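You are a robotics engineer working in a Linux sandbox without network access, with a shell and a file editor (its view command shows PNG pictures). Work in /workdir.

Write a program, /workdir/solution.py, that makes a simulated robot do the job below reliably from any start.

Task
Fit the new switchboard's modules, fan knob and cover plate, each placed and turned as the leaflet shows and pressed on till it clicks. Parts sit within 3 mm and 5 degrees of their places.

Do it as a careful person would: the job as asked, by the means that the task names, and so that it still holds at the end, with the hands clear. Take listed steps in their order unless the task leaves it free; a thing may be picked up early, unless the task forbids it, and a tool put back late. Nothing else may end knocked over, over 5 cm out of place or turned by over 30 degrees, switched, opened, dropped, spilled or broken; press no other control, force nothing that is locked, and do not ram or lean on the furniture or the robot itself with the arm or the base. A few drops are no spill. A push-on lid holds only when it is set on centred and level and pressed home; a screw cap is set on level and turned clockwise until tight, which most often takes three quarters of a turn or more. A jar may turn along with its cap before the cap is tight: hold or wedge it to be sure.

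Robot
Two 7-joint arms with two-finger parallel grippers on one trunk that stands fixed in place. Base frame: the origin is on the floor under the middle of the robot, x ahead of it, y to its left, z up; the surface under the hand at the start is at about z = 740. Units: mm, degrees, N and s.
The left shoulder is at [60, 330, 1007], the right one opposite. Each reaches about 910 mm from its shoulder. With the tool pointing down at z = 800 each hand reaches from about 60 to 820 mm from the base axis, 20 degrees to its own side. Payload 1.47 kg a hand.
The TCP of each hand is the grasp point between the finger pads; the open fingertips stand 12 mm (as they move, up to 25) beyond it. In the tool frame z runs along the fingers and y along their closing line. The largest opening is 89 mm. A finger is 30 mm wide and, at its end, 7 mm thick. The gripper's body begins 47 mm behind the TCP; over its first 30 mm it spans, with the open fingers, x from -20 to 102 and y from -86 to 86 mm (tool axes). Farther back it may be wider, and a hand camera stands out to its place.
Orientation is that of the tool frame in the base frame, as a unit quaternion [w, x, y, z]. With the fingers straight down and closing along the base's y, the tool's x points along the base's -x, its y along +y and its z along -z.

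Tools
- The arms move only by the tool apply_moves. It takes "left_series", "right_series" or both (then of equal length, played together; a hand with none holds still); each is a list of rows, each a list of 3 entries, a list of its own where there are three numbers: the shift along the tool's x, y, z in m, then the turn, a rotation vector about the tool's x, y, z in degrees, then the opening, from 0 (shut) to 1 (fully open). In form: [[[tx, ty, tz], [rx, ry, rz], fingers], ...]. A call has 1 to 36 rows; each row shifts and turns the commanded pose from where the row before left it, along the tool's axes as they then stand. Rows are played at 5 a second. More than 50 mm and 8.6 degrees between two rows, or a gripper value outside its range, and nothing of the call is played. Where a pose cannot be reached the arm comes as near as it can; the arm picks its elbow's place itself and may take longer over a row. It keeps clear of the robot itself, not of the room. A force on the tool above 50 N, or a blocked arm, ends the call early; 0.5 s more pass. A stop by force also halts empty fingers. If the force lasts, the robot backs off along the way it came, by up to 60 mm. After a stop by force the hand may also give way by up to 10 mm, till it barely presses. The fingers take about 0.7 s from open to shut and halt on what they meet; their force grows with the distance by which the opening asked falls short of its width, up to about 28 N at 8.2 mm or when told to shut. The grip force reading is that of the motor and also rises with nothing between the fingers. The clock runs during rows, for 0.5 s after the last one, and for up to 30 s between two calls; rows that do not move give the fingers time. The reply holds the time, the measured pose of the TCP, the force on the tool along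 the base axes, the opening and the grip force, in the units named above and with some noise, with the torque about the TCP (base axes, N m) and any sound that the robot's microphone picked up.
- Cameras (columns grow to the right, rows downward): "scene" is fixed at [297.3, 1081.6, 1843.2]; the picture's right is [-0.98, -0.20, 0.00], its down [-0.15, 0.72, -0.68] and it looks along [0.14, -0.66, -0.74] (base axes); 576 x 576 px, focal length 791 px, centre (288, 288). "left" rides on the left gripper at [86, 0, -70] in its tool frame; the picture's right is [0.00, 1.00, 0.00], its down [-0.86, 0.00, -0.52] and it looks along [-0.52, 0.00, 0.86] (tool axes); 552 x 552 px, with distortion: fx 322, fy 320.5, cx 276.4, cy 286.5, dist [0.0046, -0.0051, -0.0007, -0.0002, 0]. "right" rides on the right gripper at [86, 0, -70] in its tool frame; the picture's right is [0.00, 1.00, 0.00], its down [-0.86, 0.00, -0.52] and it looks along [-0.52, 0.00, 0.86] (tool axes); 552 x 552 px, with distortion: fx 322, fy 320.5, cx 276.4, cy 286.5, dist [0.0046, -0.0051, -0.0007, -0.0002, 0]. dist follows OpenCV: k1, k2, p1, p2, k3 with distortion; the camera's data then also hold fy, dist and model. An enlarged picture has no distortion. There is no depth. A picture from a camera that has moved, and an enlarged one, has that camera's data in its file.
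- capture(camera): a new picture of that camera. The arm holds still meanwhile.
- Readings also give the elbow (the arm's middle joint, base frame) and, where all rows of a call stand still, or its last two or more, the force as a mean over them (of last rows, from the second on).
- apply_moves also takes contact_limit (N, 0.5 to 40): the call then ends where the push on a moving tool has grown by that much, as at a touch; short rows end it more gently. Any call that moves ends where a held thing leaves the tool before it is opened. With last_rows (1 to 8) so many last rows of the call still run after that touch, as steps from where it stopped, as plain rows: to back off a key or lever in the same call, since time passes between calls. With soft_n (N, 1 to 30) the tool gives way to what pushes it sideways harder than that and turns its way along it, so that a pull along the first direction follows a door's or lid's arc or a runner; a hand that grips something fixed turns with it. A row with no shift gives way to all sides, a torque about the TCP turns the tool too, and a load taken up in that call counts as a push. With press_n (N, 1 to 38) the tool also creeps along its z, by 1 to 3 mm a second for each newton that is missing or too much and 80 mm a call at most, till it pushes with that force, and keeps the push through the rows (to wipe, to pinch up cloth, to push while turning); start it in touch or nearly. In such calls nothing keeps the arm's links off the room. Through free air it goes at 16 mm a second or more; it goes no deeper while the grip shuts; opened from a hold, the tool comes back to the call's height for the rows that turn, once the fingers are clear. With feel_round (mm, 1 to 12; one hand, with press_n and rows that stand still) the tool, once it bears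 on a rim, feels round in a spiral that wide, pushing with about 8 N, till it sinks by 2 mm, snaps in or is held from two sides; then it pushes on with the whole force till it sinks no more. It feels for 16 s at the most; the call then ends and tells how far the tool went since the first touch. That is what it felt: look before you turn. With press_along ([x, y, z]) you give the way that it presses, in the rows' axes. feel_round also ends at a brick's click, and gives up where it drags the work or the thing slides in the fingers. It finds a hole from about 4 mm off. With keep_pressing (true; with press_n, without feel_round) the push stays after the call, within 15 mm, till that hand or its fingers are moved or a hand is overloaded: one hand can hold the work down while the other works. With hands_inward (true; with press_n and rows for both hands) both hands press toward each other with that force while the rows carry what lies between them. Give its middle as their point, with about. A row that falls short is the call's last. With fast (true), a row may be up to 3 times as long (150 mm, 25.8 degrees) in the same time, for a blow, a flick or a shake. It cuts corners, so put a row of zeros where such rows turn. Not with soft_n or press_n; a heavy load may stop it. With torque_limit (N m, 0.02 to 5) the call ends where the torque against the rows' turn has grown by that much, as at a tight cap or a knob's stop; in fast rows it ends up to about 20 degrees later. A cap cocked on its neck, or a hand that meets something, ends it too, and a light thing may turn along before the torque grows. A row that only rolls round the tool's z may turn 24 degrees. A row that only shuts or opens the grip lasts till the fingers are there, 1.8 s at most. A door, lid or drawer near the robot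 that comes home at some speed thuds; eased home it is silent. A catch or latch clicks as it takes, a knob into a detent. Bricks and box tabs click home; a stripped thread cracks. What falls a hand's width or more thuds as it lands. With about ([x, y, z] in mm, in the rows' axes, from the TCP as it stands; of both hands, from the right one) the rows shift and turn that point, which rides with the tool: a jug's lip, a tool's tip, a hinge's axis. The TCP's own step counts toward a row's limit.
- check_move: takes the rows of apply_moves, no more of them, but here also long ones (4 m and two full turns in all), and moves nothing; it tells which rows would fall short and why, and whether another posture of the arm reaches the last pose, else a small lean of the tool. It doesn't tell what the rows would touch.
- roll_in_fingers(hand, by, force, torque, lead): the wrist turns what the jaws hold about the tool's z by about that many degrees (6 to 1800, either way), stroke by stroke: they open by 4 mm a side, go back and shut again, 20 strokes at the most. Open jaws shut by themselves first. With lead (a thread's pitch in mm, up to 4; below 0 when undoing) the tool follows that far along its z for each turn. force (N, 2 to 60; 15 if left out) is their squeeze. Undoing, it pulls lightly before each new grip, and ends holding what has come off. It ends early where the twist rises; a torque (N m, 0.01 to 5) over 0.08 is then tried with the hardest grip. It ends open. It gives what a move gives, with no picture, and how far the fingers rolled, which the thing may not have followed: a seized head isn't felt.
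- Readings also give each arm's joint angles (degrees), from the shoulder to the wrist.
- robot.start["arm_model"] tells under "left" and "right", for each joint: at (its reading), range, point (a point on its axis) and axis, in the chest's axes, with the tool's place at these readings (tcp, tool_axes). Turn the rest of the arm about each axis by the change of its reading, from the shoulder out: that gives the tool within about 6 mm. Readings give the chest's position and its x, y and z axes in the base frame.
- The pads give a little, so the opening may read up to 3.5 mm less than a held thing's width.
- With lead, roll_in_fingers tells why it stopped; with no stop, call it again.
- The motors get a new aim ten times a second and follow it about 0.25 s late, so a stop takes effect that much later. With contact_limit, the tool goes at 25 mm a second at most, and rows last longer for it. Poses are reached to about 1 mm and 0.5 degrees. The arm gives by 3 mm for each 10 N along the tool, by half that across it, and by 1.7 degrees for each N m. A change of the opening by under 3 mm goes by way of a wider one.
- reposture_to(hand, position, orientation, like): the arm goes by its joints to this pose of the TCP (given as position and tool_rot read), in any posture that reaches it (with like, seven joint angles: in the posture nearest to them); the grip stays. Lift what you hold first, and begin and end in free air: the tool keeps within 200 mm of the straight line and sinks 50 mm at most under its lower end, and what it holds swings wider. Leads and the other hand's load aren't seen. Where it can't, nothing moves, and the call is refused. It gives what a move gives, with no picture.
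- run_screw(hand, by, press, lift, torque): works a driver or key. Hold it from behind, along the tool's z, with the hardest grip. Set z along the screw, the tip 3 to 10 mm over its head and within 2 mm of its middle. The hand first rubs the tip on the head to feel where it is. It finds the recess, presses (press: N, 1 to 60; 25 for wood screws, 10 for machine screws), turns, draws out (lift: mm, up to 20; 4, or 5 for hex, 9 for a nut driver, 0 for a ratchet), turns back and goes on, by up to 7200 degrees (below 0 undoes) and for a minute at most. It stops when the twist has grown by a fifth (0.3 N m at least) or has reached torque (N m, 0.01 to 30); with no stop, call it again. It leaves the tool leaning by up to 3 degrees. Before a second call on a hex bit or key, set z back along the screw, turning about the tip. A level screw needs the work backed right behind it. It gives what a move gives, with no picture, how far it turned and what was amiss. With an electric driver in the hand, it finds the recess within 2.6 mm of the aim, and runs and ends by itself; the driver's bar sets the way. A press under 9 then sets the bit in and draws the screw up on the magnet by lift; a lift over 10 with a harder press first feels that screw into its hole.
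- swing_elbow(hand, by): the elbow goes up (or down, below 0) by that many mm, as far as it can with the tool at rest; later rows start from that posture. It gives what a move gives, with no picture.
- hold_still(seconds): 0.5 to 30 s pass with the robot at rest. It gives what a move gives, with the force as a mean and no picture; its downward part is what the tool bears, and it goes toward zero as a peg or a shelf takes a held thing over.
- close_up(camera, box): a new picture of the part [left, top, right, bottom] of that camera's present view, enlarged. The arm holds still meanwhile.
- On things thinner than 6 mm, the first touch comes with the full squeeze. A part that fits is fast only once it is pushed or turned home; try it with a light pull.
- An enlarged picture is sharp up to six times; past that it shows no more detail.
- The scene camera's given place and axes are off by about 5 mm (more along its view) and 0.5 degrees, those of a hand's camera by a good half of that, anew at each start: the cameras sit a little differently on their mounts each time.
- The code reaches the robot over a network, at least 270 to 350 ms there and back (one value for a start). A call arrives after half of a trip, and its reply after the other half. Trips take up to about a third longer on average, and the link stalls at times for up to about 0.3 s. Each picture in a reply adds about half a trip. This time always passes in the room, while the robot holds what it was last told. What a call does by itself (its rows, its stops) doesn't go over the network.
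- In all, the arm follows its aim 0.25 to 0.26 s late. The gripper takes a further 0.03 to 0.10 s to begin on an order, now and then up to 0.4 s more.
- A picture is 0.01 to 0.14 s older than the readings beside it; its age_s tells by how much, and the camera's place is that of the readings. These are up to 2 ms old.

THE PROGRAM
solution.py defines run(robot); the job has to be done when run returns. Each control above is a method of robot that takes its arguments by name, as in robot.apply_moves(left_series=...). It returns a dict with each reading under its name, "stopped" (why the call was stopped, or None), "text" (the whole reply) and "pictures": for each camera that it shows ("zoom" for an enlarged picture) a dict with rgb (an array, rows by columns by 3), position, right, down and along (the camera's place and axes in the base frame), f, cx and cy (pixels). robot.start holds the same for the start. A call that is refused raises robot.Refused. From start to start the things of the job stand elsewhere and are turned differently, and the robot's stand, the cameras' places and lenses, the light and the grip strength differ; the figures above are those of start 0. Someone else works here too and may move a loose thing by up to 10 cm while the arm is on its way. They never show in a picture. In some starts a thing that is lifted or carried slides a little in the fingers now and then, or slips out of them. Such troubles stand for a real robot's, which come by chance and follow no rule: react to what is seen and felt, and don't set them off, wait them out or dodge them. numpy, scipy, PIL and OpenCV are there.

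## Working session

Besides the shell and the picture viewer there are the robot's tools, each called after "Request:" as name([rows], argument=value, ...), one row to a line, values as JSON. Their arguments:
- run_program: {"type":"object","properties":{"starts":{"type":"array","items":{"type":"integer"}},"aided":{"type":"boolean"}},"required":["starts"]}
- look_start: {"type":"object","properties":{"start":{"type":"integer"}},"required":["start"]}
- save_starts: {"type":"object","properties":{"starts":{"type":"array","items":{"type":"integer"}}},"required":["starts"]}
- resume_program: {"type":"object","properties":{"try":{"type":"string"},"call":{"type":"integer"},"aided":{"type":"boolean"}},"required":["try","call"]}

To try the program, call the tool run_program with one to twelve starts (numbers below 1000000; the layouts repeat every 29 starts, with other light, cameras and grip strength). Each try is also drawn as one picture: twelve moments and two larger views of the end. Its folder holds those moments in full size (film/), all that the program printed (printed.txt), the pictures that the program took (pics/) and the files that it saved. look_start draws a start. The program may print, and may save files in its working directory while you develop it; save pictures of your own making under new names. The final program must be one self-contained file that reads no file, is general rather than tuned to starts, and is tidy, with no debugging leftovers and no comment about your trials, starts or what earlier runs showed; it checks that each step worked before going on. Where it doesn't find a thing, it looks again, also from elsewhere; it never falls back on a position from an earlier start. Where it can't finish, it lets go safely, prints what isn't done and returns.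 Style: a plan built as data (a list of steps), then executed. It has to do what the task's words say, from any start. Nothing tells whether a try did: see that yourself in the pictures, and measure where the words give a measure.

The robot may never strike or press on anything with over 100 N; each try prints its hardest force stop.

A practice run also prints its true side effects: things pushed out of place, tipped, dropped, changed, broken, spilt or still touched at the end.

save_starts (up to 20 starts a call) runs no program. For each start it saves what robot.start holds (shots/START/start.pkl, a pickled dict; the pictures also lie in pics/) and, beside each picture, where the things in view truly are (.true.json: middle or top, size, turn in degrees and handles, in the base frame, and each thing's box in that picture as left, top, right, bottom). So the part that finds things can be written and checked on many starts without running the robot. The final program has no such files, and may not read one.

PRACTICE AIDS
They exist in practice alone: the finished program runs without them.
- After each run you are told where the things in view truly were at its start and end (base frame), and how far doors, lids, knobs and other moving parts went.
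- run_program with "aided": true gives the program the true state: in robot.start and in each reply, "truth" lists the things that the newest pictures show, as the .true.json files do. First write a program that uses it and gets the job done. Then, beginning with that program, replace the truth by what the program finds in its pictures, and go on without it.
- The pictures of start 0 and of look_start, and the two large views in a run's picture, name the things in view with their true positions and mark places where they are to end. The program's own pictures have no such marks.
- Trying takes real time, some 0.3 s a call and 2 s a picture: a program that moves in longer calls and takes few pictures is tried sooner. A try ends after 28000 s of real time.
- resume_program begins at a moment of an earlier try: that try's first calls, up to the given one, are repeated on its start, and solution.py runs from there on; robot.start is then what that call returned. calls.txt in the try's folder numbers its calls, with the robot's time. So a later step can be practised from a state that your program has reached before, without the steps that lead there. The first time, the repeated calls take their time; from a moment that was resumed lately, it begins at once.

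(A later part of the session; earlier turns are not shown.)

Request:
run_program(starts=[340,341,343,344,346,349,352,355,357,359,362,364], aided=true)

```text
start 340: the program ran to its end; ended at 1132 s after 557 calls; force stops 0; side effects: none; picture: runs/031_start340/film.png
truly, at the start (base frame, mm): grid box middle [693.0, 12.0, 767.0], turned -90.0 degrees; rocker module middle [472.0, 23.0, 756.0], turned -155.0 degrees; rocker module middle [643.0, -449.0, 756.0], turned 53.0 degrees; rocker module middle [484.0, -142.0, 756.0], turned 29.0 degrees; rocker module middle [703.0, -289.0, 760.0], turned -69.0 degrees; regulator module middle [552.0, -478.0, 760.0], turned -15.0 degrees; indicator module middle [469.0, -239.0, 756.0], turned -156.0 degrees; socket module middle [845.0, -251.0, 755.0], turned 123.0 degrees; power module middle [607.0, -327.0, 760.0], turned 104.0 degrees; charger module middle [600.0, -233.0, 759.0], turned -21.0 degrees; blank module middle [552.0, -311.0, 759.0], turned 162.0 degrees; fan knob middle [781.0, -354.0, 751.0], turned 106.0 degrees; cover plate middle [647.0, 393.0, 756.0], turned 177.0 degrees; module tray middle [665.0, -290.0, 745.0], turned -90.0 degrees
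truly, at the end (base frame, mm): grid box middle [693.0, 12.0, 767.0], turned -90.0 degrees; rocker module middle [728.0, 68.0, 790.0], turned -91.0 degrees; rocker module middle [728.0, 0.0, 790.0], turned -91.0 degrees; rocker module middle [728.0, 45.0, 790.0], turned -90.0 degrees; rocker module middle [728.0, 23.0, 790.0], turned -90.0 degrees; regulator module middle [727.0, -33.0, 794.0], turned -90.0 degrees; indicator module middle [659.0, 68.0, 790.0], turned 90.0 degrees; socket module middle [659.0, 35.0, 789.0], turned -90.0 degrees; power module middle [659.0, 1.0, 790.0], turned -90.0 degrees; charger module middle [659.0, -22.0, 789.0], turned 90.0 degrees; blank module middle [659.0, -44.0, 789.0], turned -90.0 degrees; fan knob middle [727.0, -33.0, 811.0], turned -90.0 degrees; cover plate middle [693.0, 12.0, 798.0], turned 90.0 degrees; cover tray middle [636.0, 365.0, 746.0], turned -77.0 degrees; module tray middle [665.0, -290.0, 745.0], turned -90.0 degrees
...............................................................................................................................................................................................................................................................................................................................................................................................................................................................................
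.......................................................................................................................................................................................................................................................................................................................................................................................................................................................................................................................................................................................................................................................................................................................................................................................................................................................................................................................................................................................................................................
.......................................................................................................................................................................................................................................................................................................................................................................................................................................................................................................................................................................................................................................................................................................................................................................................................................................................................................................................................................................................................................................
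real 2579 s, cpu 230 s, 95 pictures

start 341: the program ran to its end; ended at 1471 s after 682 calls; force stops 0; side effects: none; picture: runs/031_start341/film.png
truly, at the start (base frame, mm): grid box middle [638.0, 18.0, 767.0], turned -91.0 degrees; rocker module middle [780.0, -80.0, 756.0], turned -164.0 degrees; rocker module middle [447.0, -89.0, 756.0], turned 62.0 degrees; rocker module middle [620.0, -376.0, 760.0], turned -161.0 degrees; rocker module middle [433.0, -428.0, 756.0], turned 61.0 degrees; regulator module middle [699.0, -200.0, 764.0], turned -94.0 degrees; indicator module middle [771.0, -444.0, 756.0], turned -80.0 degrees; socket module middle [616.0, -485.0, 755.0], turned -95.0 degrees; power module middle [688.0, -267.0, 760.0], turned -139.0 degrees; charger module middle [789.0, -279.0, 755.0], turned -136.0 degrees; blank module middle [519.0, -206.0, 759.0], turned -173.0 degrees; fan knob middle [440.0, -167.0, 747.0], turned -17.0 degrees; cover plate middle [581.0, 354.0, 756.0], turned 169.0 degrees; cover tray middle [559.0, 316.0, 746.0], turned -89.0 degrees; module tray middle [615.0, -290.0, 745.0], turned -90.0 degrees
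truly, at the end (base frame, mm): grid box middle [638.0, 17.0, 767.0], turned -91.0 degrees; rocker module middle [673.0, 6.0, 790.0], turned -91.0 degrees; rocker module middle [673.0, 73.0, 790.0], turned -91.0 degrees; rocker module middle [673.0, 51.0, 790.0], turned -91.0 degrees; rocker module middle [673.0, 28.0, 790.0], turned -91.0 degrees; regulator module middle [672.0, -28.0, 794.0], turned -91.0 degrees; indicator module middle [604.0, 74.0, 790.0], turned 89.0 degrees; socket module middle [604.0, 40.0, 789.0], turned -90.0 degrees; power module middle [603.0, 7.0, 790.0], turned -91.0 degrees; charger module middle [603.0, -16.0, 789.0], turned -91.0 degrees; blank module middle [603.0, -39.0, 790.0], turned -91.0 degrees; fan knob middle [672.0, -28.0, 811.0], turned -91.0 degrees; cover plate middle [638.0, 17.0, 798.0], turned 89.0 degrees; cover tray middle [559.0, 316.0, 746.0], turned -89.0 degrees; module tray middle [615.0, -290.0, 745.0], turned -90.0 degrees
..............................................................................................................................................................................................................................................................................................................................................................................................................................................................................
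.......................................................................................................................................................................................................................................................................................................................................................................................................................................................................................................................................................................................................................................................................................................................................................................................................................................................................................................................................................................................................................................
.......................................................................................................................................................................................................................................................................................................................................................................................................................................................................................................................................................................................................................................................................................................................................................................................................................................................................................................................................................................................................................................
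real 3554 s, cpu 375 s, 115 pictures

start 343: the program ran to its end; ended at 1294 s after 593 calls; force stops 0; side effects: none; picture: runs/031_start343/film.png
truly, at the start (base frame, mm): grid box middle [692.0, 5.0, 767.0], turned -88.0 degrees; rocker module middle [853.0, -450.0, 756.0], turned 11.0 degrees; rocker module middle [727.0, -322.0, 760.0], turned -176.0 degrees; rocker module middle [591.0, -258.0, 760.0], turned -127.0 degrees; rocker module middle [766.0, -224.0, 760.0], turned 91.0 degrees; regulator module middle [524.0, 45.0, 760.0], turned 151.0 degrees; indicator module middle [482.0, -85.0, 756.0], turned 118.0 degrees; socket module middle [488.0, -387.0, 755.0], turned -177.0 degrees; power module middle [631.0, -374.0, 760.0], turned 165.0 degrees; charger module middle [459.0, -13.0, 755.0], turned -2.0 degrees; blank module middle [483.0, -473.0, 755.0], turned 130.0 degrees; fan knob middle [569.0, -467.0, 747.0], turned -13.0 degrees; cover plate middle [631.0, 289.0, 756.0], turned 31.0 degrees; module tray middle [665.0, -290.0, 745.0], turned -90.0 degrees; cover tray middle [671.0, 341.0, 746.0], turned -77.0 degrees
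truly, at the end (base frame, mm): grid box middle [692.0, 5.0, 767.0], turned -88.0 degrees; rocker module middle [726.0, 17.0, 790.0], turned -88.0 degrees; rocker module middle [725.0, 62.0, 790.0], turned -88.0 degrees; rocker module middle [726.0, -5.0, 790.0], turned -88.0 degrees; rocker module middle [725.0, 40.0, 790.0], turned -88.0 degrees; regulator module middle [728.0, -39.0, 794.0], turned -88.0 degrees; indicator module middle [655.0, 60.0, 790.0], turned -88.0 degrees; socket module middle [656.0, 26.0, 789.0], turned -88.0 degrees; power module middle [658.0, -8.0, 790.0], turned -88.0 degrees; charger module middle [659.0, -30.0, 789.0], turned 92.0 degrees; blank module middle [660.0, -53.0, 789.0], turned -87.0 degrees; fan knob middle [714.0, -78.0, 801.0], turned -80.0 degrees; cover plate middle [631.0, 289.0, 756.0], turned 31.0 degrees; cover tray middle [671.0, 341.0, 746.0], turned -77.0 degrees; module tray middle [665.0, -290.0, 745.0], turned -90.0 degrees
truly, parts that move: pink mailer right inner wall turns from 90 (shut) to 0 (open) degrees: 0 at the start, 0 to 0 on the way, 0 at the end
..............................................................................................................................................................................................................................................................................................................................................................................................................................................................................
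.......................................................................................................................................................................................................................................................................................................................................................................................................................................................................................................................................................................................................................................................................................................................................................................................................................................................................................................................................................................................................................................
.......................................................................................................................................................................................................................................................................................................................................................................................................................................................................................................................................................................................................................................................................................................................................................................................................................................................................................................................................................................................................................................
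real 2776 s, cpu 349 s, 124 pictures

start 344: the program ran to its end; ended at 974 s after 463 calls; force stops 0; side effects: none; picture: runs/031_start344/film.png
truly, at the start (base frame, mm): grid box middle [655.0, 91.0, 767.0], turned -170.0 degrees; rocker module middle [641.0, -156.0, 760.0], turned -68.0 degrees; rocker module middle [628.0, -388.0, 756.0], turned 122.0 degrees; rocker module middle [543.0, -72.0, 756.0], turned 85.0 degrees; rocker module middle [560.0, -258.0, 760.0], turned -8.0 degrees; regulator module middle [650.0, -227.0, 764.0], turned 158.0 degrees; indicator module middle [703.0, -282.0, 760.0], turned 1.0 degrees; socket module middle [647.0, -294.0, 759.0], turned 88.0 degrees; power module middle [617.0, -92.0, 756.0], turned 62.0 degrees; charger module middle [763.0, -283.0, 759.0], turned -146.0 degrees; blank module middle [494.0, -337.0, 755.0], turned 7.0 degrees; fan knob middle [829.0, -147.0, 747.0], turned -116.0 degrees; cover plate middle [706.0, 357.0, 755.0], turned 5.0 degrees; module tray middle [665.0, -240.0, 745.0], turned -90.0 degrees; cover tray middle [664.0, 401.0, 746.0], turned -87.0 degrees
truly, at the end (base frame, mm): grid box middle [655.0, 91.0, 767.0], turned -170.0 degrees; rocker module middle [695.0, 63.0, 790.0], turned -170.0 degrees; rocker module middle [673.0, 59.0, 790.0], turned -170.0 degrees; rocker module middle [717.0, 67.0, 790.0], turned -170.0 degrees; rocker module middle [650.0, 55.0, 790.0], turned -170.0 degrees; regulator module middle [617.0, 49.0, 794.0], turned -170.0 degrees; indicator module middle [704.0, 135.0, 790.0], turned 10.0 degrees; socket module middle [671.0, 129.0, 789.0], turned -170.0 degrees; power module middle [638.0, 123.0, 790.0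], turned -170.0 degrees; charger module middle [616.0, 119.0, 789.0], turned -170.0 degrees; blank module middle [594.0, 115.0, 789.0], turned 10.0 degrees; fan knob middle [617.0, 49.0, 811.0], turned -170.0 degrees; cover plate middle [609.0, 185.0, 781.0], turned 11.0 degrees; cover tray middle [664.0, 403.0, 746.0], turned -86.0 degrees
..............................................................................................................................................................................................................................................................................................................................................................................................................................................................................
.......................................................................................................................................................................................................................................................................................................................................................................................................................................................................................................................................................................................................................................................................................................................................................................................................................................................................................................................................................................................................................................
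.......................................................................................................................................................................................................................................................................................................................................................................................................................................................................................................................................................................................................................................................................................................................................................................................................................................................................................................................................................................................................................................
real 2194 s, cpu 241 s, 122 pictures

start 346: the program ran to its end; ended at 1001 s after 480 calls; force stops 0; side effects: none; picture: runs/031_start346/film.png
truly, at the start (base frame, mm): grid box middle [579.0, 57.0, 767.0], turned -89.0 degrees; rocker module middle [385.0, 27.0, 756.0], turned -85.0 degrees; rocker module middle [667.0, -474.0, 756.0], turned 23.0 degrees; rocker module middle [502.0, -424.0, 756.0], turned -85.0 degrees; rocker module middle [681.0, -231.0, 760.0], turned -175.0 degrees; regulator module middle [622.0, -191.0, 764.0], turned -37.0 degrees; indicator module middle [539.0, -217.0, 760.0], turned -173.0 degrees; socket module middle [506.0, -149.0, 759.0], turned 174.0 degrees; power module middle [626.0, -259.0, 760.0], turned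 129.0 degrees; charger module middle [425.0, 130.0, 755.0], turned 12.0 degrees; blank module middle [390.0, -266.0, 755.0], turned 140.0 degrees; fan knob middle [738.0, -74.0, 747.0], turned 71.0 degrees; cover plate middle [509.0, 454.0, 756.0], turned -89.0 degrees; cover tray middle [491.0, 362.0, 746.0], turned -85.0 degrees; module tray middle [565.0, -240.0, 745.0], turned -90.0 degrees
truly, at the end (base frame, mm): grid box middle [578.0, 57.0, 767.0], turned -89.0 degrees; rocker module middle [612.0, 114.0, 790.0], turned -89.0 degrees; rocker module middle [613.0, 46.0, 790.0], turned -89.0 degrees; rocker module middle [613.0, 91.0, 790.0], turned -89.0 degrees; rocker module middle [613.0, 69.0, 790.0], turned -89.0 degrees; regulator module middle [613.0, 12.0, 794.0], turned -89.0 degrees; indicator module middle [543.0, 113.0, 790.0], turned -89.0 degrees; socket module middle [543.0, 79.0, 789.0], turned -89.0 degrees; power module middle [544.0, 45.0, 790.0], turned -89.0 degrees; charger module middle [544.0, 23.0, 789.0], turned 91.0 degrees; blank module middle [545.0, 0.0, 789.0], turned -89.0 degrees; fan knob middle [613.0, 12.0, 811.0], turned -90.0 degrees; cover plate middle [578.0, 57.0, 798.0], turned 91.0 degrees; cover tray middle [491.0, 362.0, 746.0], turned -85.0 degrees; module tray middle [565.0, -240.0, 745.0], turned -90.0 degrees
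...............................................................................................................................................................................................................................................................................................................................................................................................................................................................................
.......................................................................................................................................................................................................................................................................................................................................................................................................................................................................................................................................................................................................................................................................................................................................................................................................................................................................................................................................................................................................................................
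.......................................................................................................................................................................................................................................................................................................................................................................................................................................................................................................................................................................................................................................................................................................................................................................................................................................................................................................................................................................................................................................
real 2272 s, cpu 192 s, 82 pictures

start 349: the program ran to its end; ended at 855 s after 398 calls; force stops 0; side effects: none; picture: runs/031_start349/film.png
truly, at the start (base frame, mm): grid box middle [696.0, 124.0, 767.0], turned -91.0 degrees; rocker module middle [856.0, -196.0, 756.0], turned -111.0 degrees; rocker module middle [772.0, -122.0, 760.0], turned 98.0 degrees; rocker module middle [676.0, -408.0, 756.0], turned -113.0 degrees; rocker module middle [534.0, 124.0, 756.0], turned 86.0 degrees; regulator module middle [820.0, -389.0, 760.0], turned 107.0 degrees; indicator module middle [593.0, -165.0, 760.0], turned 81.0 degrees; socket module middle [743.0, -240.0, 759.0], turned -120.0 degrees; power module middle [683.0, -109.0, 760.0], turned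 179.0 degrees; charger module middle [498.0, -160.0, 755.0], turned 1.0 degrees; blank module middle [495.0, 12.0, 755.0], turned -76.0 degrees; fan knob middle [473.0, -71.0, 747.0], turned 121.0 degrees; cover plate middle [611.0, 429.0, 756.0], turned 33.0 degrees; module tray middle [665.0, -190.0, 745.0], turned -90.0 degrees
truly, at the end (base frame, mm): grid box middle [696.0, 124.0, 767.0], turned -91.0 degrees; rocker module middle [731.0, 135.0, 790.0], turned -91.0 degrees; rocker module middle [731.0, 157.0, 790.0], turned -91.0 degrees; rocker module middle [731.0, 112.0, 790.0], turned -90.0 degrees; rocker module middle [731.0, 180.0, 790.0], turned -91.0 degrees; regulator module middle [730.0, 79.0, 794.0], turned -91.0 degrees; indicator module middle [662.0, 180.0, 790.0], turned 90.0 degrees; socket module middle [662.0, 147.0, 789.0], turned -91.0 degrees; power module middle [662.0, 113.0, 790.0], turned -91.0 degrees; charger module middle [661.0, 90.0, 789.0], turned -91.0 degrees; blank module middle [661.0, 68.0, 789.0], turned -91.0 degrees; fan knob middle [730.0, 79.0, 811.0], turned -91.0 degrees; cover plate middle [696.0, 124.0, 798.0], turned -90.0 degrees; cover tray middle [651.0, 449.0, 746.0], turned -82.0 degrees
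...............................................................................................................................................................................................................................................................................................................................................................................................................................................................................
.......................................................................................................................................................................................................................................................................................................................................................................................................................................................................................................................................................................................................................................................................................................................................................................................................................................................................................................................................................................................................................................
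.......................................................................................................................................................................................................................................................................................................................................................................................................................................................................................................................................................................................................................................................................................................................................................................................................................................................................................................................................................................................................................................
real 1893 s, cpu 165 s, 60 pictures

start 352: the program ran to its end; ended at 1373 s after 669 calls; force stops 0; side effects: none; picture: runs/031_start352/film.png
truly, at the start (base frame, mm): grid box middle [733.0, 103.0, 767.0], turned -175.0 degrees; rocker module middle [726.0, -69.0, 756.0], turned -12.0 degrees; rocker module middle [889.0, -282.0, 756.0], turned 126.0 degrees; rocker module middle [607.0, -152.0, 760.0], turned 25.0 degrees; rocker module middle [775.0, -253.0, 760.0], turned -178.0 degrees; regulator module middle [757.0, -328.0, 764.0], turned -83.0 degrees; indicator module middle [772.0, -424.0, 756.0], turned 55.0 degrees; socket module middle [682.0, -468.0, 755.0], turned -75.0 degrees; power module middle [741.0, -155.0, 760.0], turned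 -78.0 degrees; charger module middle [531.0, -198.0, 755.0], turned 169.0 degrees; blank module middle [565.0, -439.0, 755.0], turned -85.0 degrees; fan knob middle [538.0, -297.0, 747.0], turned 17.0 degrees; cover plate middle [675.0, 444.0, 756.0], turned 93.0 degrees; module tray middle [715.0, -240.0, 745.0], turned -90.0 degrees; cover tray middle [694.0, 384.0, 746.0], turned -109.0 degrees
truly, at the end (base frame, mm): grid box middle [734.0, 103.0, 767.0], turned -175.0 degrees; rocker module middle [725.0, 67.0, 790.0], turned -175.0 degrees; rocker module middle [748.0, 69.0, 790.0], turned -175.0 degrees; rocker module middle [770.0, 71.0, 790.0], turned -175.0 degrees; rocker module middle [792.0, 73.0, 790.0], turned -175.0 degrees; regulator module middle [692.0, 65.0, 794.0], turned -175.0 degrees; indicator module middle [787.0, 141.0, 790.0], turned 5.0 degrees; socket module middle [753.0, 139.0, 789.0], turned -175.0 degrees; power module middle [720.0, 136.0, 790.0], turned -175.0 degrees; charger module middle [697.0, 134.0, 789.0], turned -176.0 degrees; blank module middle [675.0, 133.0, 789.0], turned 5.0 degrees; fan knob middle [692.0, 65.0, 811.0], turned -176.0 degrees; cover plate middle [734.0, 103.0, 798.0], turned -176.0 degrees; cover tray middle [694.0, 384.0, 746.0], turned -109.0 degrees
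..............................................................................................................................................................................................................................................................................................................................................................................................................................................................................
.......................................................................................................................................................................................................................................................................................................................................................................................................................................................................................................................................................................................................................................................................................................................................................................................................................................................................................................................................................................................................................................
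.......................................................................................................................................................................................................................................................................................................................................................................................................................................................................................................................................................................................................................................................................................................................................................................................................................................................................................................................................................................................................................................
real 2985 s, cpu 269 s, 109 pictures

start 355: the program ran to its end; ended at 1521 s after 760 calls; force stops 0; side effects: none; picture: runs/031_start355/film.png
truly, at the start (base frame, mm): grid box middle [679.0, 80.0, 767.0], turned -177.0 degrees; rocker module middle [541.0, -200.0, 756.0], turned 82.0 degrees; rocker module middle [792.0, -453.0, 756.0], turned 156.0 degrees; rocker module middle [691.0, -464.0, 756.0], turned -112.0 degrees; rocker module middle [715.0, -75.0, 756.0], turned -153.0 degrees; regulator module middle [705.0, -149.0, 764.0], turned 24.0 degrees; indicator module middle [700.0, -333.0, 760.0], turned 0.0 degrees; socket module middle [819.0, -339.0, 759.0], turned 17.0 degrees; power module middle [616.0, -214.0, 760.0], turned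 34.0 degrees; charger module middle [542.0, -128.0, 755.0], turned -34.0 degrees; blank module middle [795.0, -253.0, 759.0], turned 150.0 degrees; fan knob middle [579.0, -409.0, 747.0], turned 128.0 degrees; cover plate middle [697.0, 413.0, 756.0], turned 46.0 degrees
truly, at the end (base frame, mm): grid box middle [679.0, 80.0, 767.0], turned -177.0 degrees; rocker module middle [670.0, 45.0, 790.0], turned -177.0 degrees; rocker module middle [737.0, 49.0, 790.0], turned -177.0 degrees; rocker module middle [715.0, 48.0, 790.0], turned -177.0 degrees; rocker module middle [692.0, 46.0, 790.0], turned -177.0 degrees; regulator module middle [636.0, 43.0, 794.0], turned -177.0 degrees; indicator module middle [733.0, 118.0, 790.0], turned 3.0 degrees; socket module middle [700.0, 116.0, 789.0], turned -177.0 degrees; power module middle [666.0, 114.0, 790.0], turned -177.0 degrees; charger module middle [644.0, 112.0, 789.0], turned 3.0 degrees; blank module middle [621.0, 112.0, 789.0], turned -177.0 degrees; fan knob middle [636.0, 43.0, 813.0], turned -178.0 degrees; cover plate middle [697.0, 413.0, 756.0], turned 46.0 degrees; cover tray middle [686.0, 373.0, 746.0], turned -115.0 degrees
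..............................................................................................................................................................................................................................................................................................................................................................................................................................................................................
.......................................................................................................................................................................................................................................................................................................................................................................................................................................................................................................................................................................................................................................................................................................................................................................................................................................................................................................................................................................................................................................
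.......................................................................................................................................................................................................................................................................................................................................................................................................................................................................................................................................................................................................................................................................................................................................................................................................................................................................................................................................................................................................................................
real 3175 s, cpu 285 s, 169 pictures

start 357: the program ran to its end; ended at 1184 s after 505 calls; force stops 0; side effects: none; picture: runs/031_start357/film.png
truly, at the start (base frame, mm): grid box middle [615.0, -42.0, 767.0], turned -91.0 degrees; rocker module middle [539.0, -422.0, 760.0], turned 120.0 degrees; rocker module middle [622.0, -313.0, 760.0], turned 50.0 degrees; rocker module middle [651.0, -556.0, 756.0], turned 30.0 degrees; rocker module middle [745.0, -528.0, 756.0], turned -174.0 degrees; regulator module middle [812.0, -325.0, 760.0], turned -73.0 degrees; indicator module middle [548.0, -507.0, 756.0], turned -143.0 degrees; socket module middle [543.0, -304.0, 759.0], turned -71.0 degrees; power module middle [445.0, -213.0, 756.0], turned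 -61.0 degrees; charger module middle [437.0, -110.0, 755.0], turned -46.0 degrees; blank module middle [705.0, -395.0, 759.0], turned -174.0 degrees; fan knob middle [430.0, -313.0, 747.0], turned 154.0 degrees; cover plate middle [544.0, 313.0, 756.0], turned -4.0 degrees; module tray middle [615.0, -340.0, 745.0], turned -90.0 degrees; cover tray middle [618.0, 278.0, 746.0], turned -98.0 degrees
truly, at the end (base frame, mm): grid box middle [615.0, -41.0, 767.0], turned -91.0 degrees; rocker module middle [650.0, 14.0, 790.0], turned -91.0 degrees; rocker module middle [650.0, -8.0, 790.0], turned -91.0 degrees; rocker module middle [649.0, -31.0, 790.0], turned -91.0 degrees; rocker module middle [649.0, -53.0, 790.0], turned -91.0 degrees; regulator module middle [648.0, -87.0, 794.0], turned -91.0 degrees; indicator module middle [581.0, 15.0, 790.0], turned -90.0 degrees; socket module middle [580.0, -18.0, 789.0], turned -91.0 degrees; power module middle [580.0, -52.0, 790.0], turned -91.0 degrees; charger module middle [580.0, -75.0, 789.0], turned 89.0 degrees; blank module middle [580.0, -97.0, 789.0], turned -91.0 degrees; fan knob middle [586.0, -175.0, 765.0], turned 121.0 degrees; cover plate middle [544.0, 313.0, 756.0], turned -4.0 degrees; module tray middle [615.0, -340.0, 745.0], turned -90.0 degrees; cover tray middle [618.0, 278.0, 746.0], turned -98.0 degrees
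..............................................................................................................................................................................................................................................................................................................................................................................................................................................................................
.......................................................................................................................................................................................................................................................................................................................................................................................................................................................................................................................................................................................................................................................................................................................................................................................................................................................................................................................................................................................................................................
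.......................................................................................................................................................................................................................................................................................................................................................................................................................................................................................................................................................................................................................................................................................................................................................................................................................................................................................................................................................................................................................................
real 2601 s, cpu 380 s, 128 pictures

start 359: the program ran to its end; ended at 1626 s after 705 calls; force stops 0; side effects: none; picture: runs/031_start359/film.png
truly, at the start (base frame, mm): grid box middle [696.0, 119.0, 767.0], turned -92.0 degrees; rocker module middle [700.0, -378.0, 756.0], turned -55.0 degrees; rocker module middle [524.0, -32.0, 756.0], turned -93.0 degrees; rocker module middle [739.0, -273.0, 760.0], turned 110.0 degrees; rocker module middle [605.0, -85.0, 760.0], turned 172.0 degrees; regulator module middle [586.0, -251.0, 764.0], turned -122.0 degrees; indicator module middle [841.0, -165.0, 756.0], turned -128.0 degrees; socket module middle [792.0, -393.0, 755.0], turned -43.0 degrees; power module middle [477.0, -208.0, 756.0], turned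 -73.0 degrees; charger module middle [492.0, 123.0, 755.0], turned 142.0 degrees; blank module middle [499.0, -368.0, 755.0], turned -78.0 degrees; fan knob middle [737.0, -118.0, 751.0], turned -152.0 degrees; cover plate middle [714.0, 513.0, 756.0], turned -165.0 degrees; module tray middle [665.0, -190.0, 745.0], turned -90.0 degrees
truly, at the end (base frame, mm): grid box middle [696.0, 119.0, 767.0], turned -92.0 degrees; rocker module middle [732.0, 151.0, 790.0], turned -92.0 degrees; rocker module middle [733.0, 174.0, 790.0], turned -92.0 degrees; rocker module middle [731.0, 129.0, 790.0], turned -92.0 degrees; rocker module middle [730.0, 106.0, 790.0], turned -92.0 degrees; regulator module middle [729.0, 73.0, 794.0], turned -92.0 degrees; indicator module middle [663.0, 176.0, 790.0], turned -92.0 degrees; socket module middle [662.0, 142.0, 789.0], turned -92.0 degrees; power module middle [662.0, 108.0, 790.0], turned -92.0 degrees; charger module middle [661.0, 86.0, 789.0], turned 88.0 degrees; blank module middle [660.0, 63.0, 789.0], turned -92.0 degrees; fan knob middle [732.0, 33.0, 801.0], turned -110.0 degrees; cover plate middle [714.0, 513.0, 756.0], turned -165.0 degrees; cover tray middle [681.0, 430.0, 746.0], turned -91.0 degrees
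..............................................................................................................................................................................................................................................................................................................................................................................................................................................................................
.......................................................................................................................................................................................................................................................................................................................................................................................................................................................................................................................................................................................................................................................................................................................................................................................................................................................................................................................................................................................................................................
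.......................................................................................................................................................................................................................................................................................................................................................................................................................................................................................................................................................................................................................................................................................................................................................................................................................................................................................................................................................................................................................................
real 3669 s, cpu 489 s, 140 pictures

start 362: the program ran to its end; ended at 1357 s after 564 calls; force stops 0; side effects: none; picture: runs/031_start362/film.png
truly, at the start (base frame, mm): grid box middle [630.0, 65.0, 767.0], turned -90.0 degrees; rocker module middle [684.0, -290.0, 760.0], turned -47.0 degrees; rocker module middle [485.0, 35.0, 756.0], turned 12.0 degrees; rocker module middle [708.0, -130.0, 760.0], turned 96.0 degrees; rocker module middle [805.0, -215.0, 756.0], turned 158.0 degrees; regulator module middle [493.0, -434.0, 760.0], turned -125.0 degrees; indicator module middle [681.0, -399.0, 756.0], turned -50.0 degrees; socket module middle [432.0, -178.0, 755.0], turned -111.0 degrees; power module middle [726.0, -229.0, 760.0], turned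 96.0 degrees; charger module middle [664.0, -460.0, 755.0], turned -150.0 degrees; blank module middle [633.0, -198.0, 759.0], turned 151.0 degrees; fan knob middle [788.0, 174.0, 747.0], turned -49.0 degrees; cover plate middle [654.0, 337.0, 756.0], turned -155.0 degrees; module tray middle [615.0, -240.0, 745.0], turned -90.0 degrees
truly, at the end (base frame, mm): grid box middle [630.0, 65.0, 767.0], turned -90.0 degrees; rocker module middle [665.0, 77.0, 790.0], turned -90.0 degrees; rocker module middle [665.0, 122.0, 790.0], turned -90.0 degrees; rocker module middle [665.0, 54.0, 790.0], turned -90.0 degrees; rocker module middle [665.0, 99.0, 790.0], turned -90.0 degrees; regulator module middle [665.0, 20.0, 794.0], turned -90.0 degrees; indicator module middle [596.0, 122.0, 790.0], turned -90.0 degrees; socket module middle [596.0, 88.0, 789.0], turned -90.0 degrees; power module middle [596.0, 54.0, 790.0], turned -90.0 degrees; charger module middle [596.0, 32.0, 789.0], turned -90.0 degrees; blank module middle [596.0, 9.0, 789.0], turned -90.0 degrees; fan knob middle [718.0, 86.0, 765.0], turned -72.0 degrees; cover plate middle [654.0, 337.0, 756.0], turned -155.0 degrees; cover tray middle [620.0, 370.0, 746.0], turned -90.0 degrees; module tray middle [615.0, -240.0, 745.0], turned -90.0 degrees
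..............................................................................................................................................................................................................................................................................................................................................................................................................................................................................
.......................................................................................................................................................................................................................................................................................................................................................................................................................................................................................................................................................................................................................................................................................................................................................................................................................................................................................................................................................................................................................................
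.......................................................................................................................................................................................................................................................................................................................................................................................................................................................................................................................................................................................................................................................................................................................................................................................................................................................................................................................................................................................................................................
real 3091 s, cpu 428 s, 125 pictures

start 364: the program ran to its end; ended at 1263 s after 591 calls; force stops 0; side effects: none; picture: runs/031_start364/film.png
truly, at the start (base frame, mm): grid box middle [610.0, 153.0, 767.0], turned 19.0 degrees; rocker module middle [610.0, -82.0, 760.0], turned -117.0 degrees; rocker module middle [425.0, -176.0, 756.0], turned -34.0 degrees; rocker module middle [726.0, -340.0, 756.0], turned 54.0 degrees; rocker module middle [691.0, -63.0, 760.0], turned 79.0 degrees; regulator module middle [786.0, -108.0, 760.0], turned -143.0 degrees; indicator module middle [582.0, -354.0, 756.0], turned -138.0 degrees; socket module middle [658.0, -174.0, 759.0], turned 168.0 degrees; power module middle [413.0, -105.0, 756.0], turned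 5.0 degrees; charger module middle [559.0, -168.0, 759.0], turned -38.0 degrees; blank module middle [466.0, -321.0, 755.0], turned 112.0 degrees; fan knob middle [662.0, -236.0, 751.0], turned 57.0 degrees; cover plate middle [579.0, 524.0, 756.0], turned -18.0 degrees; module tray middle [615.0, -140.0, 745.0], turned -90.0 degrees; cover tray middle [562.0, 452.0, 746.0], turned -91.0 degrees
truly, at the end (base frame, mm): grid box middle [611.0, 153.0, 767.0], turned 19.0 degrees; rocker module middle [568.0, 174.0, 790.0], turned 19.0 degrees; rocker module middle [546.0, 167.0, 790.0], turned 19.0 degrees; rocker module middle [589.0, 182.0, 790.0], turned 19.0 degrees; rocker module middle [610.0, 189.0, 790.0], turned 19.0 degrees; regulator module middle [642.0, 200.0, 794.0], turned 19.0 degrees; indicator module middle [568.0, 102.0, 790.0], turned -161.0 degrees; socket module middle [600.0, 113.0, 789.0], turned 19.0 degrees; power module middle [632.0, 123.0, 790.0], turned 19.0 degrees; charger module middle [654.0, 131.0, 789.0], turned 18.0 degrees; blank module middle [675.0, 138.0, 789.0], turned -162.0 degrees; fan knob middle [615.0, 102.0, 811.0], turned 32.0 degrees; cover plate middle [579.0, 524.0, 756.0], turned -18.0 degrees; cover tray middle [562.0, 452.0, 746.0], turned -91.0 degrees
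..............................................................................................................................................................................................................................................................................................................................................................................................................................................................................
.......................................................................................................................................................................................................................................................................................................................................................................................................................................................................................................................................................................................................................................................................................................................................................................................................................................................................................................................................................................................................................................
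.......................................................................................................................................................................................................................................................................................................................................................................................................................................................................................................................................................................................................................................................................................................................................................................................................................................................................................................................................................................................................................................
real 2739 s, cpu 349 s, 111 pictures
```

```bash
cd /workdir && for d in runs/031_start*; do echo "== $d"; grep -h "DROP\|Trying\|Stopped\|fitted\|Traceback\|Error" $d/printed.txt | cut -c1-150 | uniq -c | head -24; done
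```

```text
== runs/031_start340
      1 Trying again: the regulator did not click home.
      1 240  488.5 DROP socket from [624.   2. 852.] ([557.0, -19.0, 761.0], -88.0, 83) 
      1 Trying again: the socket slipped from the fingers.
      1 433  894.2 DROP knob from [ 756. -329.  819.] ([768.0, -343.0, 751.0], 115.0, 0) 
      1 Trying again: the knob slipped from the fingers.
      1 450  925.5 DROP knob from [ 761. -312.  813.] ([763.0, -322.0, 751.0], 140.0, 0) 
      1 Trying again: the knob slipped from the fingers.
      1 467  953.7 DROP knob from [ 751. -247.  833.] ([756.0, -274.0, 751.0], 168.0, 0) 
      1 Trying again: the knob slipped from the fingers.
      1 Trying again: the knob did not click home.
      1 All parts are fitted.
== runs/031_start341
      2 Trying again: the charger does not go into its place.
      1 428  893.8 DROP knob from [629. -54. 862.] ([590.0, -78.0, 801.0], -71.0, 0) on box
      1 Trying again: the knob slipped from the fingers.
      2 Trying again: the knob cannot be brought to its place.
      1 627 1368.6 DROP knob from [507. -29. 842.] ([506.0, -28.0, 747.0], -28.0, 0) 
      1 Trying again: the knob slipped from the fingers.
      1 All parts are fitted.
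== runs/031_start343
      1  96  205.1 DROP rocker from [ 601. -110.  846.] ([564.0, -48.0, 751.0], -132.0, 85) 
      1 Trying again: the rocker slipped from the fingers.
      1 Trying again: the rocker cannot be brought to its place.
      1 285  600.3 DROP indicator from [508.  29. 854.] ([539.0, 129.0, 751.0], -12.0, 85) 
      1 Trying again: the indicator slipped from the fingers.
      1 416  869.5 DROP knob from [724. -40. 876.] ([714.0, -78.0, 801.0], -80.0, 0) on box
      1 Trying again: the knob slipped from the fingers.
      1 Stopped: no knob is to be seen.
      1 Not fitted: knob, cover.
== runs/031_start344
      1 317  681.2 DROP cover from [639. 108. 858.] ([609.0, 185.0, 781.0], 11.0, 31) 
      1 Trying again: the cover slipped from the fingers.
      1 Stopped: no cover is to be seen.
      1 Not fitted: cover.
== runs/031_start346
      1 Trying again: the rocker does not go into its place.
      3 Trying again: the knob does not point the right way.
      1 All parts are fitted.
== runs/031_start349
      1 All parts are fitted.
== runs/031_start352
      1 158  332.5 DROP rocker from [662. -63. 825.] ([687.0, -43.0, 751.0], -114.0, 85) 
      1 Trying again: the rocker slipped from the fingers.
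      1 338  693.0 DROP socket from [531.  -2. 854.] ([528.0, -36.0, 755.0], 61.0, 0) 
      1 Trying again: the socket slipped from the fingers.
      1 393  812.1 DROP indicator from [658. 130. 856.] ([566.0, 117.0, 751.0], 175.0, 85) 
      1 Trying again: the indicator slipped from the fingers.
      1 533 1096.5 DROP charger from [656. 112. 856.] ([547.0, 88.0, 750.0], -175.0, 85) 
      1 Trying again: the charger slipped from the fingers.
      1 Trying again: the knob does not point the right way.
      1 All parts are fitted.
== runs/031_start355
      1  79  182.9 DROP rocker from [698.   0. 849.] ([694.0, -49.0, 751.0], 113.0, 85) 
      1 Trying again: the rocker slipped from the fingers.
      1 412  896.4 DROP knob from [ 606. -208.  839.] ([600.0, -254.0, 751.0], 144.0, 0) 
      1 Trying again: the knob slipped from the fingers.
     16 Trying again: the knob does not point the right way.
      1 Stopped: the knob could not be fitted.
      1 Not fitted: knob, cover.
== runs/031_start357
      1 308  656.8 DROP knob from [ 607. -125.  864.] ([586.0, -175.0, 765.0], 121.0, 180) 
      1 Trying again: the knob slipped from the fingers.
      1 Stopped: no knob is to be seen.
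      1 Not fitted: knob, cover.
== runs/031_start359
      1 Trying again: the fingers missed the rocker.
      1 213  524.3 DROP rocker from [ 640. -188.  824.] ([666.0, -192.0, 760.0], -121.0, 0) 
      1 Trying again: the rocker slipped from the fingers.
      1 397  939.4 DROP power from [559. -42. 839.] ([565.0, -152.0, 755.0], -82.0, 85) 
      1 Trying again: the power slipped from the fingers.
      1 Trying again: the power does not go into its place.
      1 599 1357.8 DROP knob from [728.  71. 875.] ([732.0, 33.0, 801.0], -110.0, 0) on box
      1 Trying again: the knob slipped from the fingers.
      1 Stopped: no knob is to be seen.
      1 Not fitted: knob, cover.
== runs/031_start362
      2 Trying again: the rocker slipped from the fingers.
      1 387  833.5 DROP knob from [694.  60. 863.] ([718.0, 86.0, 765.0], -72.0, 0) 
      1 Trying again: the knob slipped from the fingers.
     17 Trying again: there is no way to carry the knob.
      1 Stopped: the knob could not be fitted.
      1 Not fitted: knob, cover.
== runs/031_start364
      1 289  592.6 DROP charger from [602. -28. 856.] ([599.0, 14.0, 755.0], 49.0, 180) 
      1 Trying again: the charger slipped from the fingers.
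      1 362  750.5 DROP charger from [654. 131. 856.] ([676.0, 37.0, 750.0], -153.0, 85) 
      1 Trying again: the charger slipped from the fingers.
      1 Trying again: the charger cannot be brought to its place.
      1 482 1007.1 DROP knob from [629. 150. 863.] ([615.0, 102.0, 811.0], 32.0, 0) on box
      1 Trying again: the knob slipped from the fingers.
      1 Stopped: no knob is to be seen.
      1 Not fitted: knob, cover.
```

```bash
cd /workdir && grep -n -B16 -A14 -m1 "does not point" runs/031_start355/printed.txt | cut -c1-210; echo; grep -n -B14 -A26 -m1 "does not point" runs/031_start346/printed.txt | cut -c1-210
```

```text
292-423  913.1   identify p72 [ 601. -253.  744.] knob [ 600.4 -253.4  743.9] y143.9 t0.0 knob w207 sh0.81 sup0.81  | err [0.4 0.6 0.4] y-0.1 tilt0
293-424  918.6    move r ok to [ 594.1 -252.8  776.1   -6.1   35. ] off [-0.8 -0.   0.3 -0.3  0.1] F [0.8 0.7 1.2] gap 41.3  
294-425  920.7    grip 0 gap 25.5 
295-429  925.8   box p73 [679.   79.9 794.3] y-176.7 t0.1 sup0.94  | err [-0.  -0.   0.3] y0.3 tilt0
296-429  925.8   inhand  | err [-0.   0.   0.6] y0.1 tilt0
297-430  932.0    move r ok to [630.5  39.2 857.   33.3  35. ] off [ 0.7 -0.2  0.  -0.2  0.1] F [ 0.6 -0.5  0.2] gap 25.5  
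298-430  932.0    settled [ 0.7 -0.2  0. ]
299-431  934.5    move r ok to [630.5  39.2 841.   33.3  35. ] off [ 0.   0.3  0.1 -0.2  0.1] F [-1.4  0.7 -0.1] gap 25.5  
300-432  935.8    grip 32 gap 32.7 
301-433  937.0   press knob
302-436  940.5   in mouth [74] None None
303-436  940.5   LOOK FOR knob [636.1  42.9 814.2]
304-438  945.3    wound right [-44. -38.  14. 145.  19.  61. -39.]
305-439  947.1    unwound right [ -7. -39. -16. 145.  -5.  59. -18.]
306-442  951.2   box p75 [678.8  80.7 795.9] y-176.9 t0.1 sup0.95  | err [-0.2  0.7  1.9] y0.1 tilt0
307-454  973.5   in mouth [77, 78, 79] [-0.4  0.2  0.1] y-1.2 t0.1  | err [ 0.1  0.6 -0.6] y-0.2 tilt0
308:Trying again: the knob does not point the right way.
309-456  977.9   press knob
310-459  982.9   in mouth [80] None None
311-459  982.9   LOOK FOR knob [636.1  43.6 815.9]
312-462  985.9   box p81 [678.8  80.8 795.9] y-176.9 t0.1 sup0.94  | err [-0.2  0.9  1.9] y0.1 tilt0
313-474 1008.4   in mouth [83, 84, 85] [-0.3  0.4  0. ] y-1.2 t0.1  | err [ 0.   0.6 -0.7] y-0.1 tilt0
314-Trying again: the knob does not point the right way.
315-476 1012.6   press knob
316-479 1017.0   in mouth [86] None None
317-479 1017.0   LOOK FOR knob [636.   43.6 815.8]
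318-482 1020.2   box p87 [678.9  80.5 796. ] y-177.0 t0.2 sup0.95  | err [-0.2  0.5  2. ] y0.0 tilt0
319-494 1043.6   in mouth [89, 90, 91] [-0.3  0.2  0. ] y-1.2 t0.1  | err [ 0.   0.5 -0.5] y-0.2 tilt0
320-Trying again: the knob does not point the right way.
321-496 1047.9    wound left [-142.   60.  134.  142.  -42.   74.   13.]
322-497 1053.4    unwound left [ -7. -39. -16. 145.  -5.  58. -19.]

269-374  787.9    grip 0 gap 26.4 
270-378  793.2   box p61 [578.1  56.8 794. ] y-89.2 t0.1 sup0.94  | err [ 0.  -0.2  0. ] y-0.2 tilt0
271-378  793.2   inhand  | err [-0.1 -0.4  0.6] y-0.2 tilt0
272-379  800.2    move r ok to [613.6  12.3 851.7   0.8   0. ] off [-0.1 -0.3  0.3 -0.2  0.1] F [ 0.3  0.3 -0.9] gap 26.4  
273-379  800.2    settled [-0.1 -0.3  0.3]
274-380  802.7    move r ok to [613.6  12.3 835.7   0.8   0. ] off [-0.2 -0.6 -0.2 -0.2  0.1] F [-0.8  0.   0.7] gap 26.4  
275-381  804.0    grip 32 gap 32.2 
276-382  805.3   press knob
277-385  807.6   in mouth [62] None None
278-385  807.6   LOOK FOR knob [613.3  12.3 813.9]
279-387  812.3    wound right [ 36. -57. -44. 142. -38.  72.  10.]
280-388  814.3    unwound right [ -7. -38. -16. 145.  -5.  59. -18.]
281-391  818.5   box p63 [577.9  57.3 795.5] y-89.2 t0.2 sup0.95  | err [-0.1  0.4  1.5] y-0.2 tilt0
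282-403  841.9   in mouth [65, 66, 67] [ 0.1 -0.2  0.8] y0.0 t0.0  | err [-0.1  0.6 -0.3] y0.8 tilt0
283:Trying again: the knob does not point the right way.
284-405  846.9   press knob
285-408  852.6   in mouth [68] None None
286-408  852.6   LOOK FOR knob [612.9  12.6 816.2]
287-413  862.2   box p69 [577.8  57.3 795.5] y-89.2 t0.2 sup0.95  | err [-0.3  0.4  1.5] y-0.2 tilt0
288-425  884.3   in mouth [71, 72, 73] [ 0.1 -0.   1.2] y-0.3 t0.0  | err [-0.1  0.7  0.1] y0.5 tilt0
289-Trying again: the knob does not point the right way.
290-427  889.4    wound left [ 25. -50. -39. 144. -30.  66.   3.]
291-428  891.9    unwound left [ -7. -39. -16. 145.  -5.  58. -18.]
292-428  891.9   press knob
293-431  896.6   in mouth [74] None None
294-431  896.6   LOOK FOR knob [612.9  12.7 816.6]
295-436  905.4   box p75 [578.1  57.1 795.6] y-89.2 t0.2 sup0.95  | err [-0.   0.2  1.6] y-0.2 tilt0
296-448  929.3   in mouth [77, 78, 79] [-0.  -0.1  0.9] y0.3 t0.0  | err [ 0.1  0.6 -0.2] y1.1 tilt0
297-Trying again: the knob does not point the right way.
298-450  934.0   press knob
299-453  939.2   in mouth [80] [ 0.2 -0.1  0.4] y0.1 t0.0  | err [ 0.1  0.4 -0.6] y0.9 tilt0
300-456  944.0    grip 0 gap 0.2 
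301-457  950.7    SOUND heard: snap
302-457  950.7    move l stop to [613.2  12.6 838.9   0.8   0. ] off [-0.6 -0.2  4.2 -0.   0. ] F [-0.6  0.8  0.5] gap 0.2 heard: snap 
303-458  952.0    pressed knob above -0.8 {'snap': 1}
304-458  952.0 STEP 11 cover
305-459  952.0  plan cover [508.3 454.5 750.4] y90.9 t0.3 left w23 pick [508. 455. 775.  91.   0.] place [578.  57. 820. -89.  -0.] seat d8 [31. 37. -2. 78.  1. 65. 30.]
306-462  957.5   cover p81 [508.6 454.2 751.2] y90.9 t0.1  | err [-0.4  0.2 -0.8] y179.9 tilt0
307-463  962.2    move l ok to [508.6 454.3 775.3  90.9  -0.2] off [-1.6 -0.9  0.9 -0.1  0. ] F [1.  1.3 1.4] gap 38.1  
308-464  963.6    grip 0 gap 23.1 
309-468  973.4   box p82 [577.8  57.4 793.6] y-89.1 t0.3 sup0.87  | err [-0.3  0.5 -0.4] y-0.1 tilt0
```

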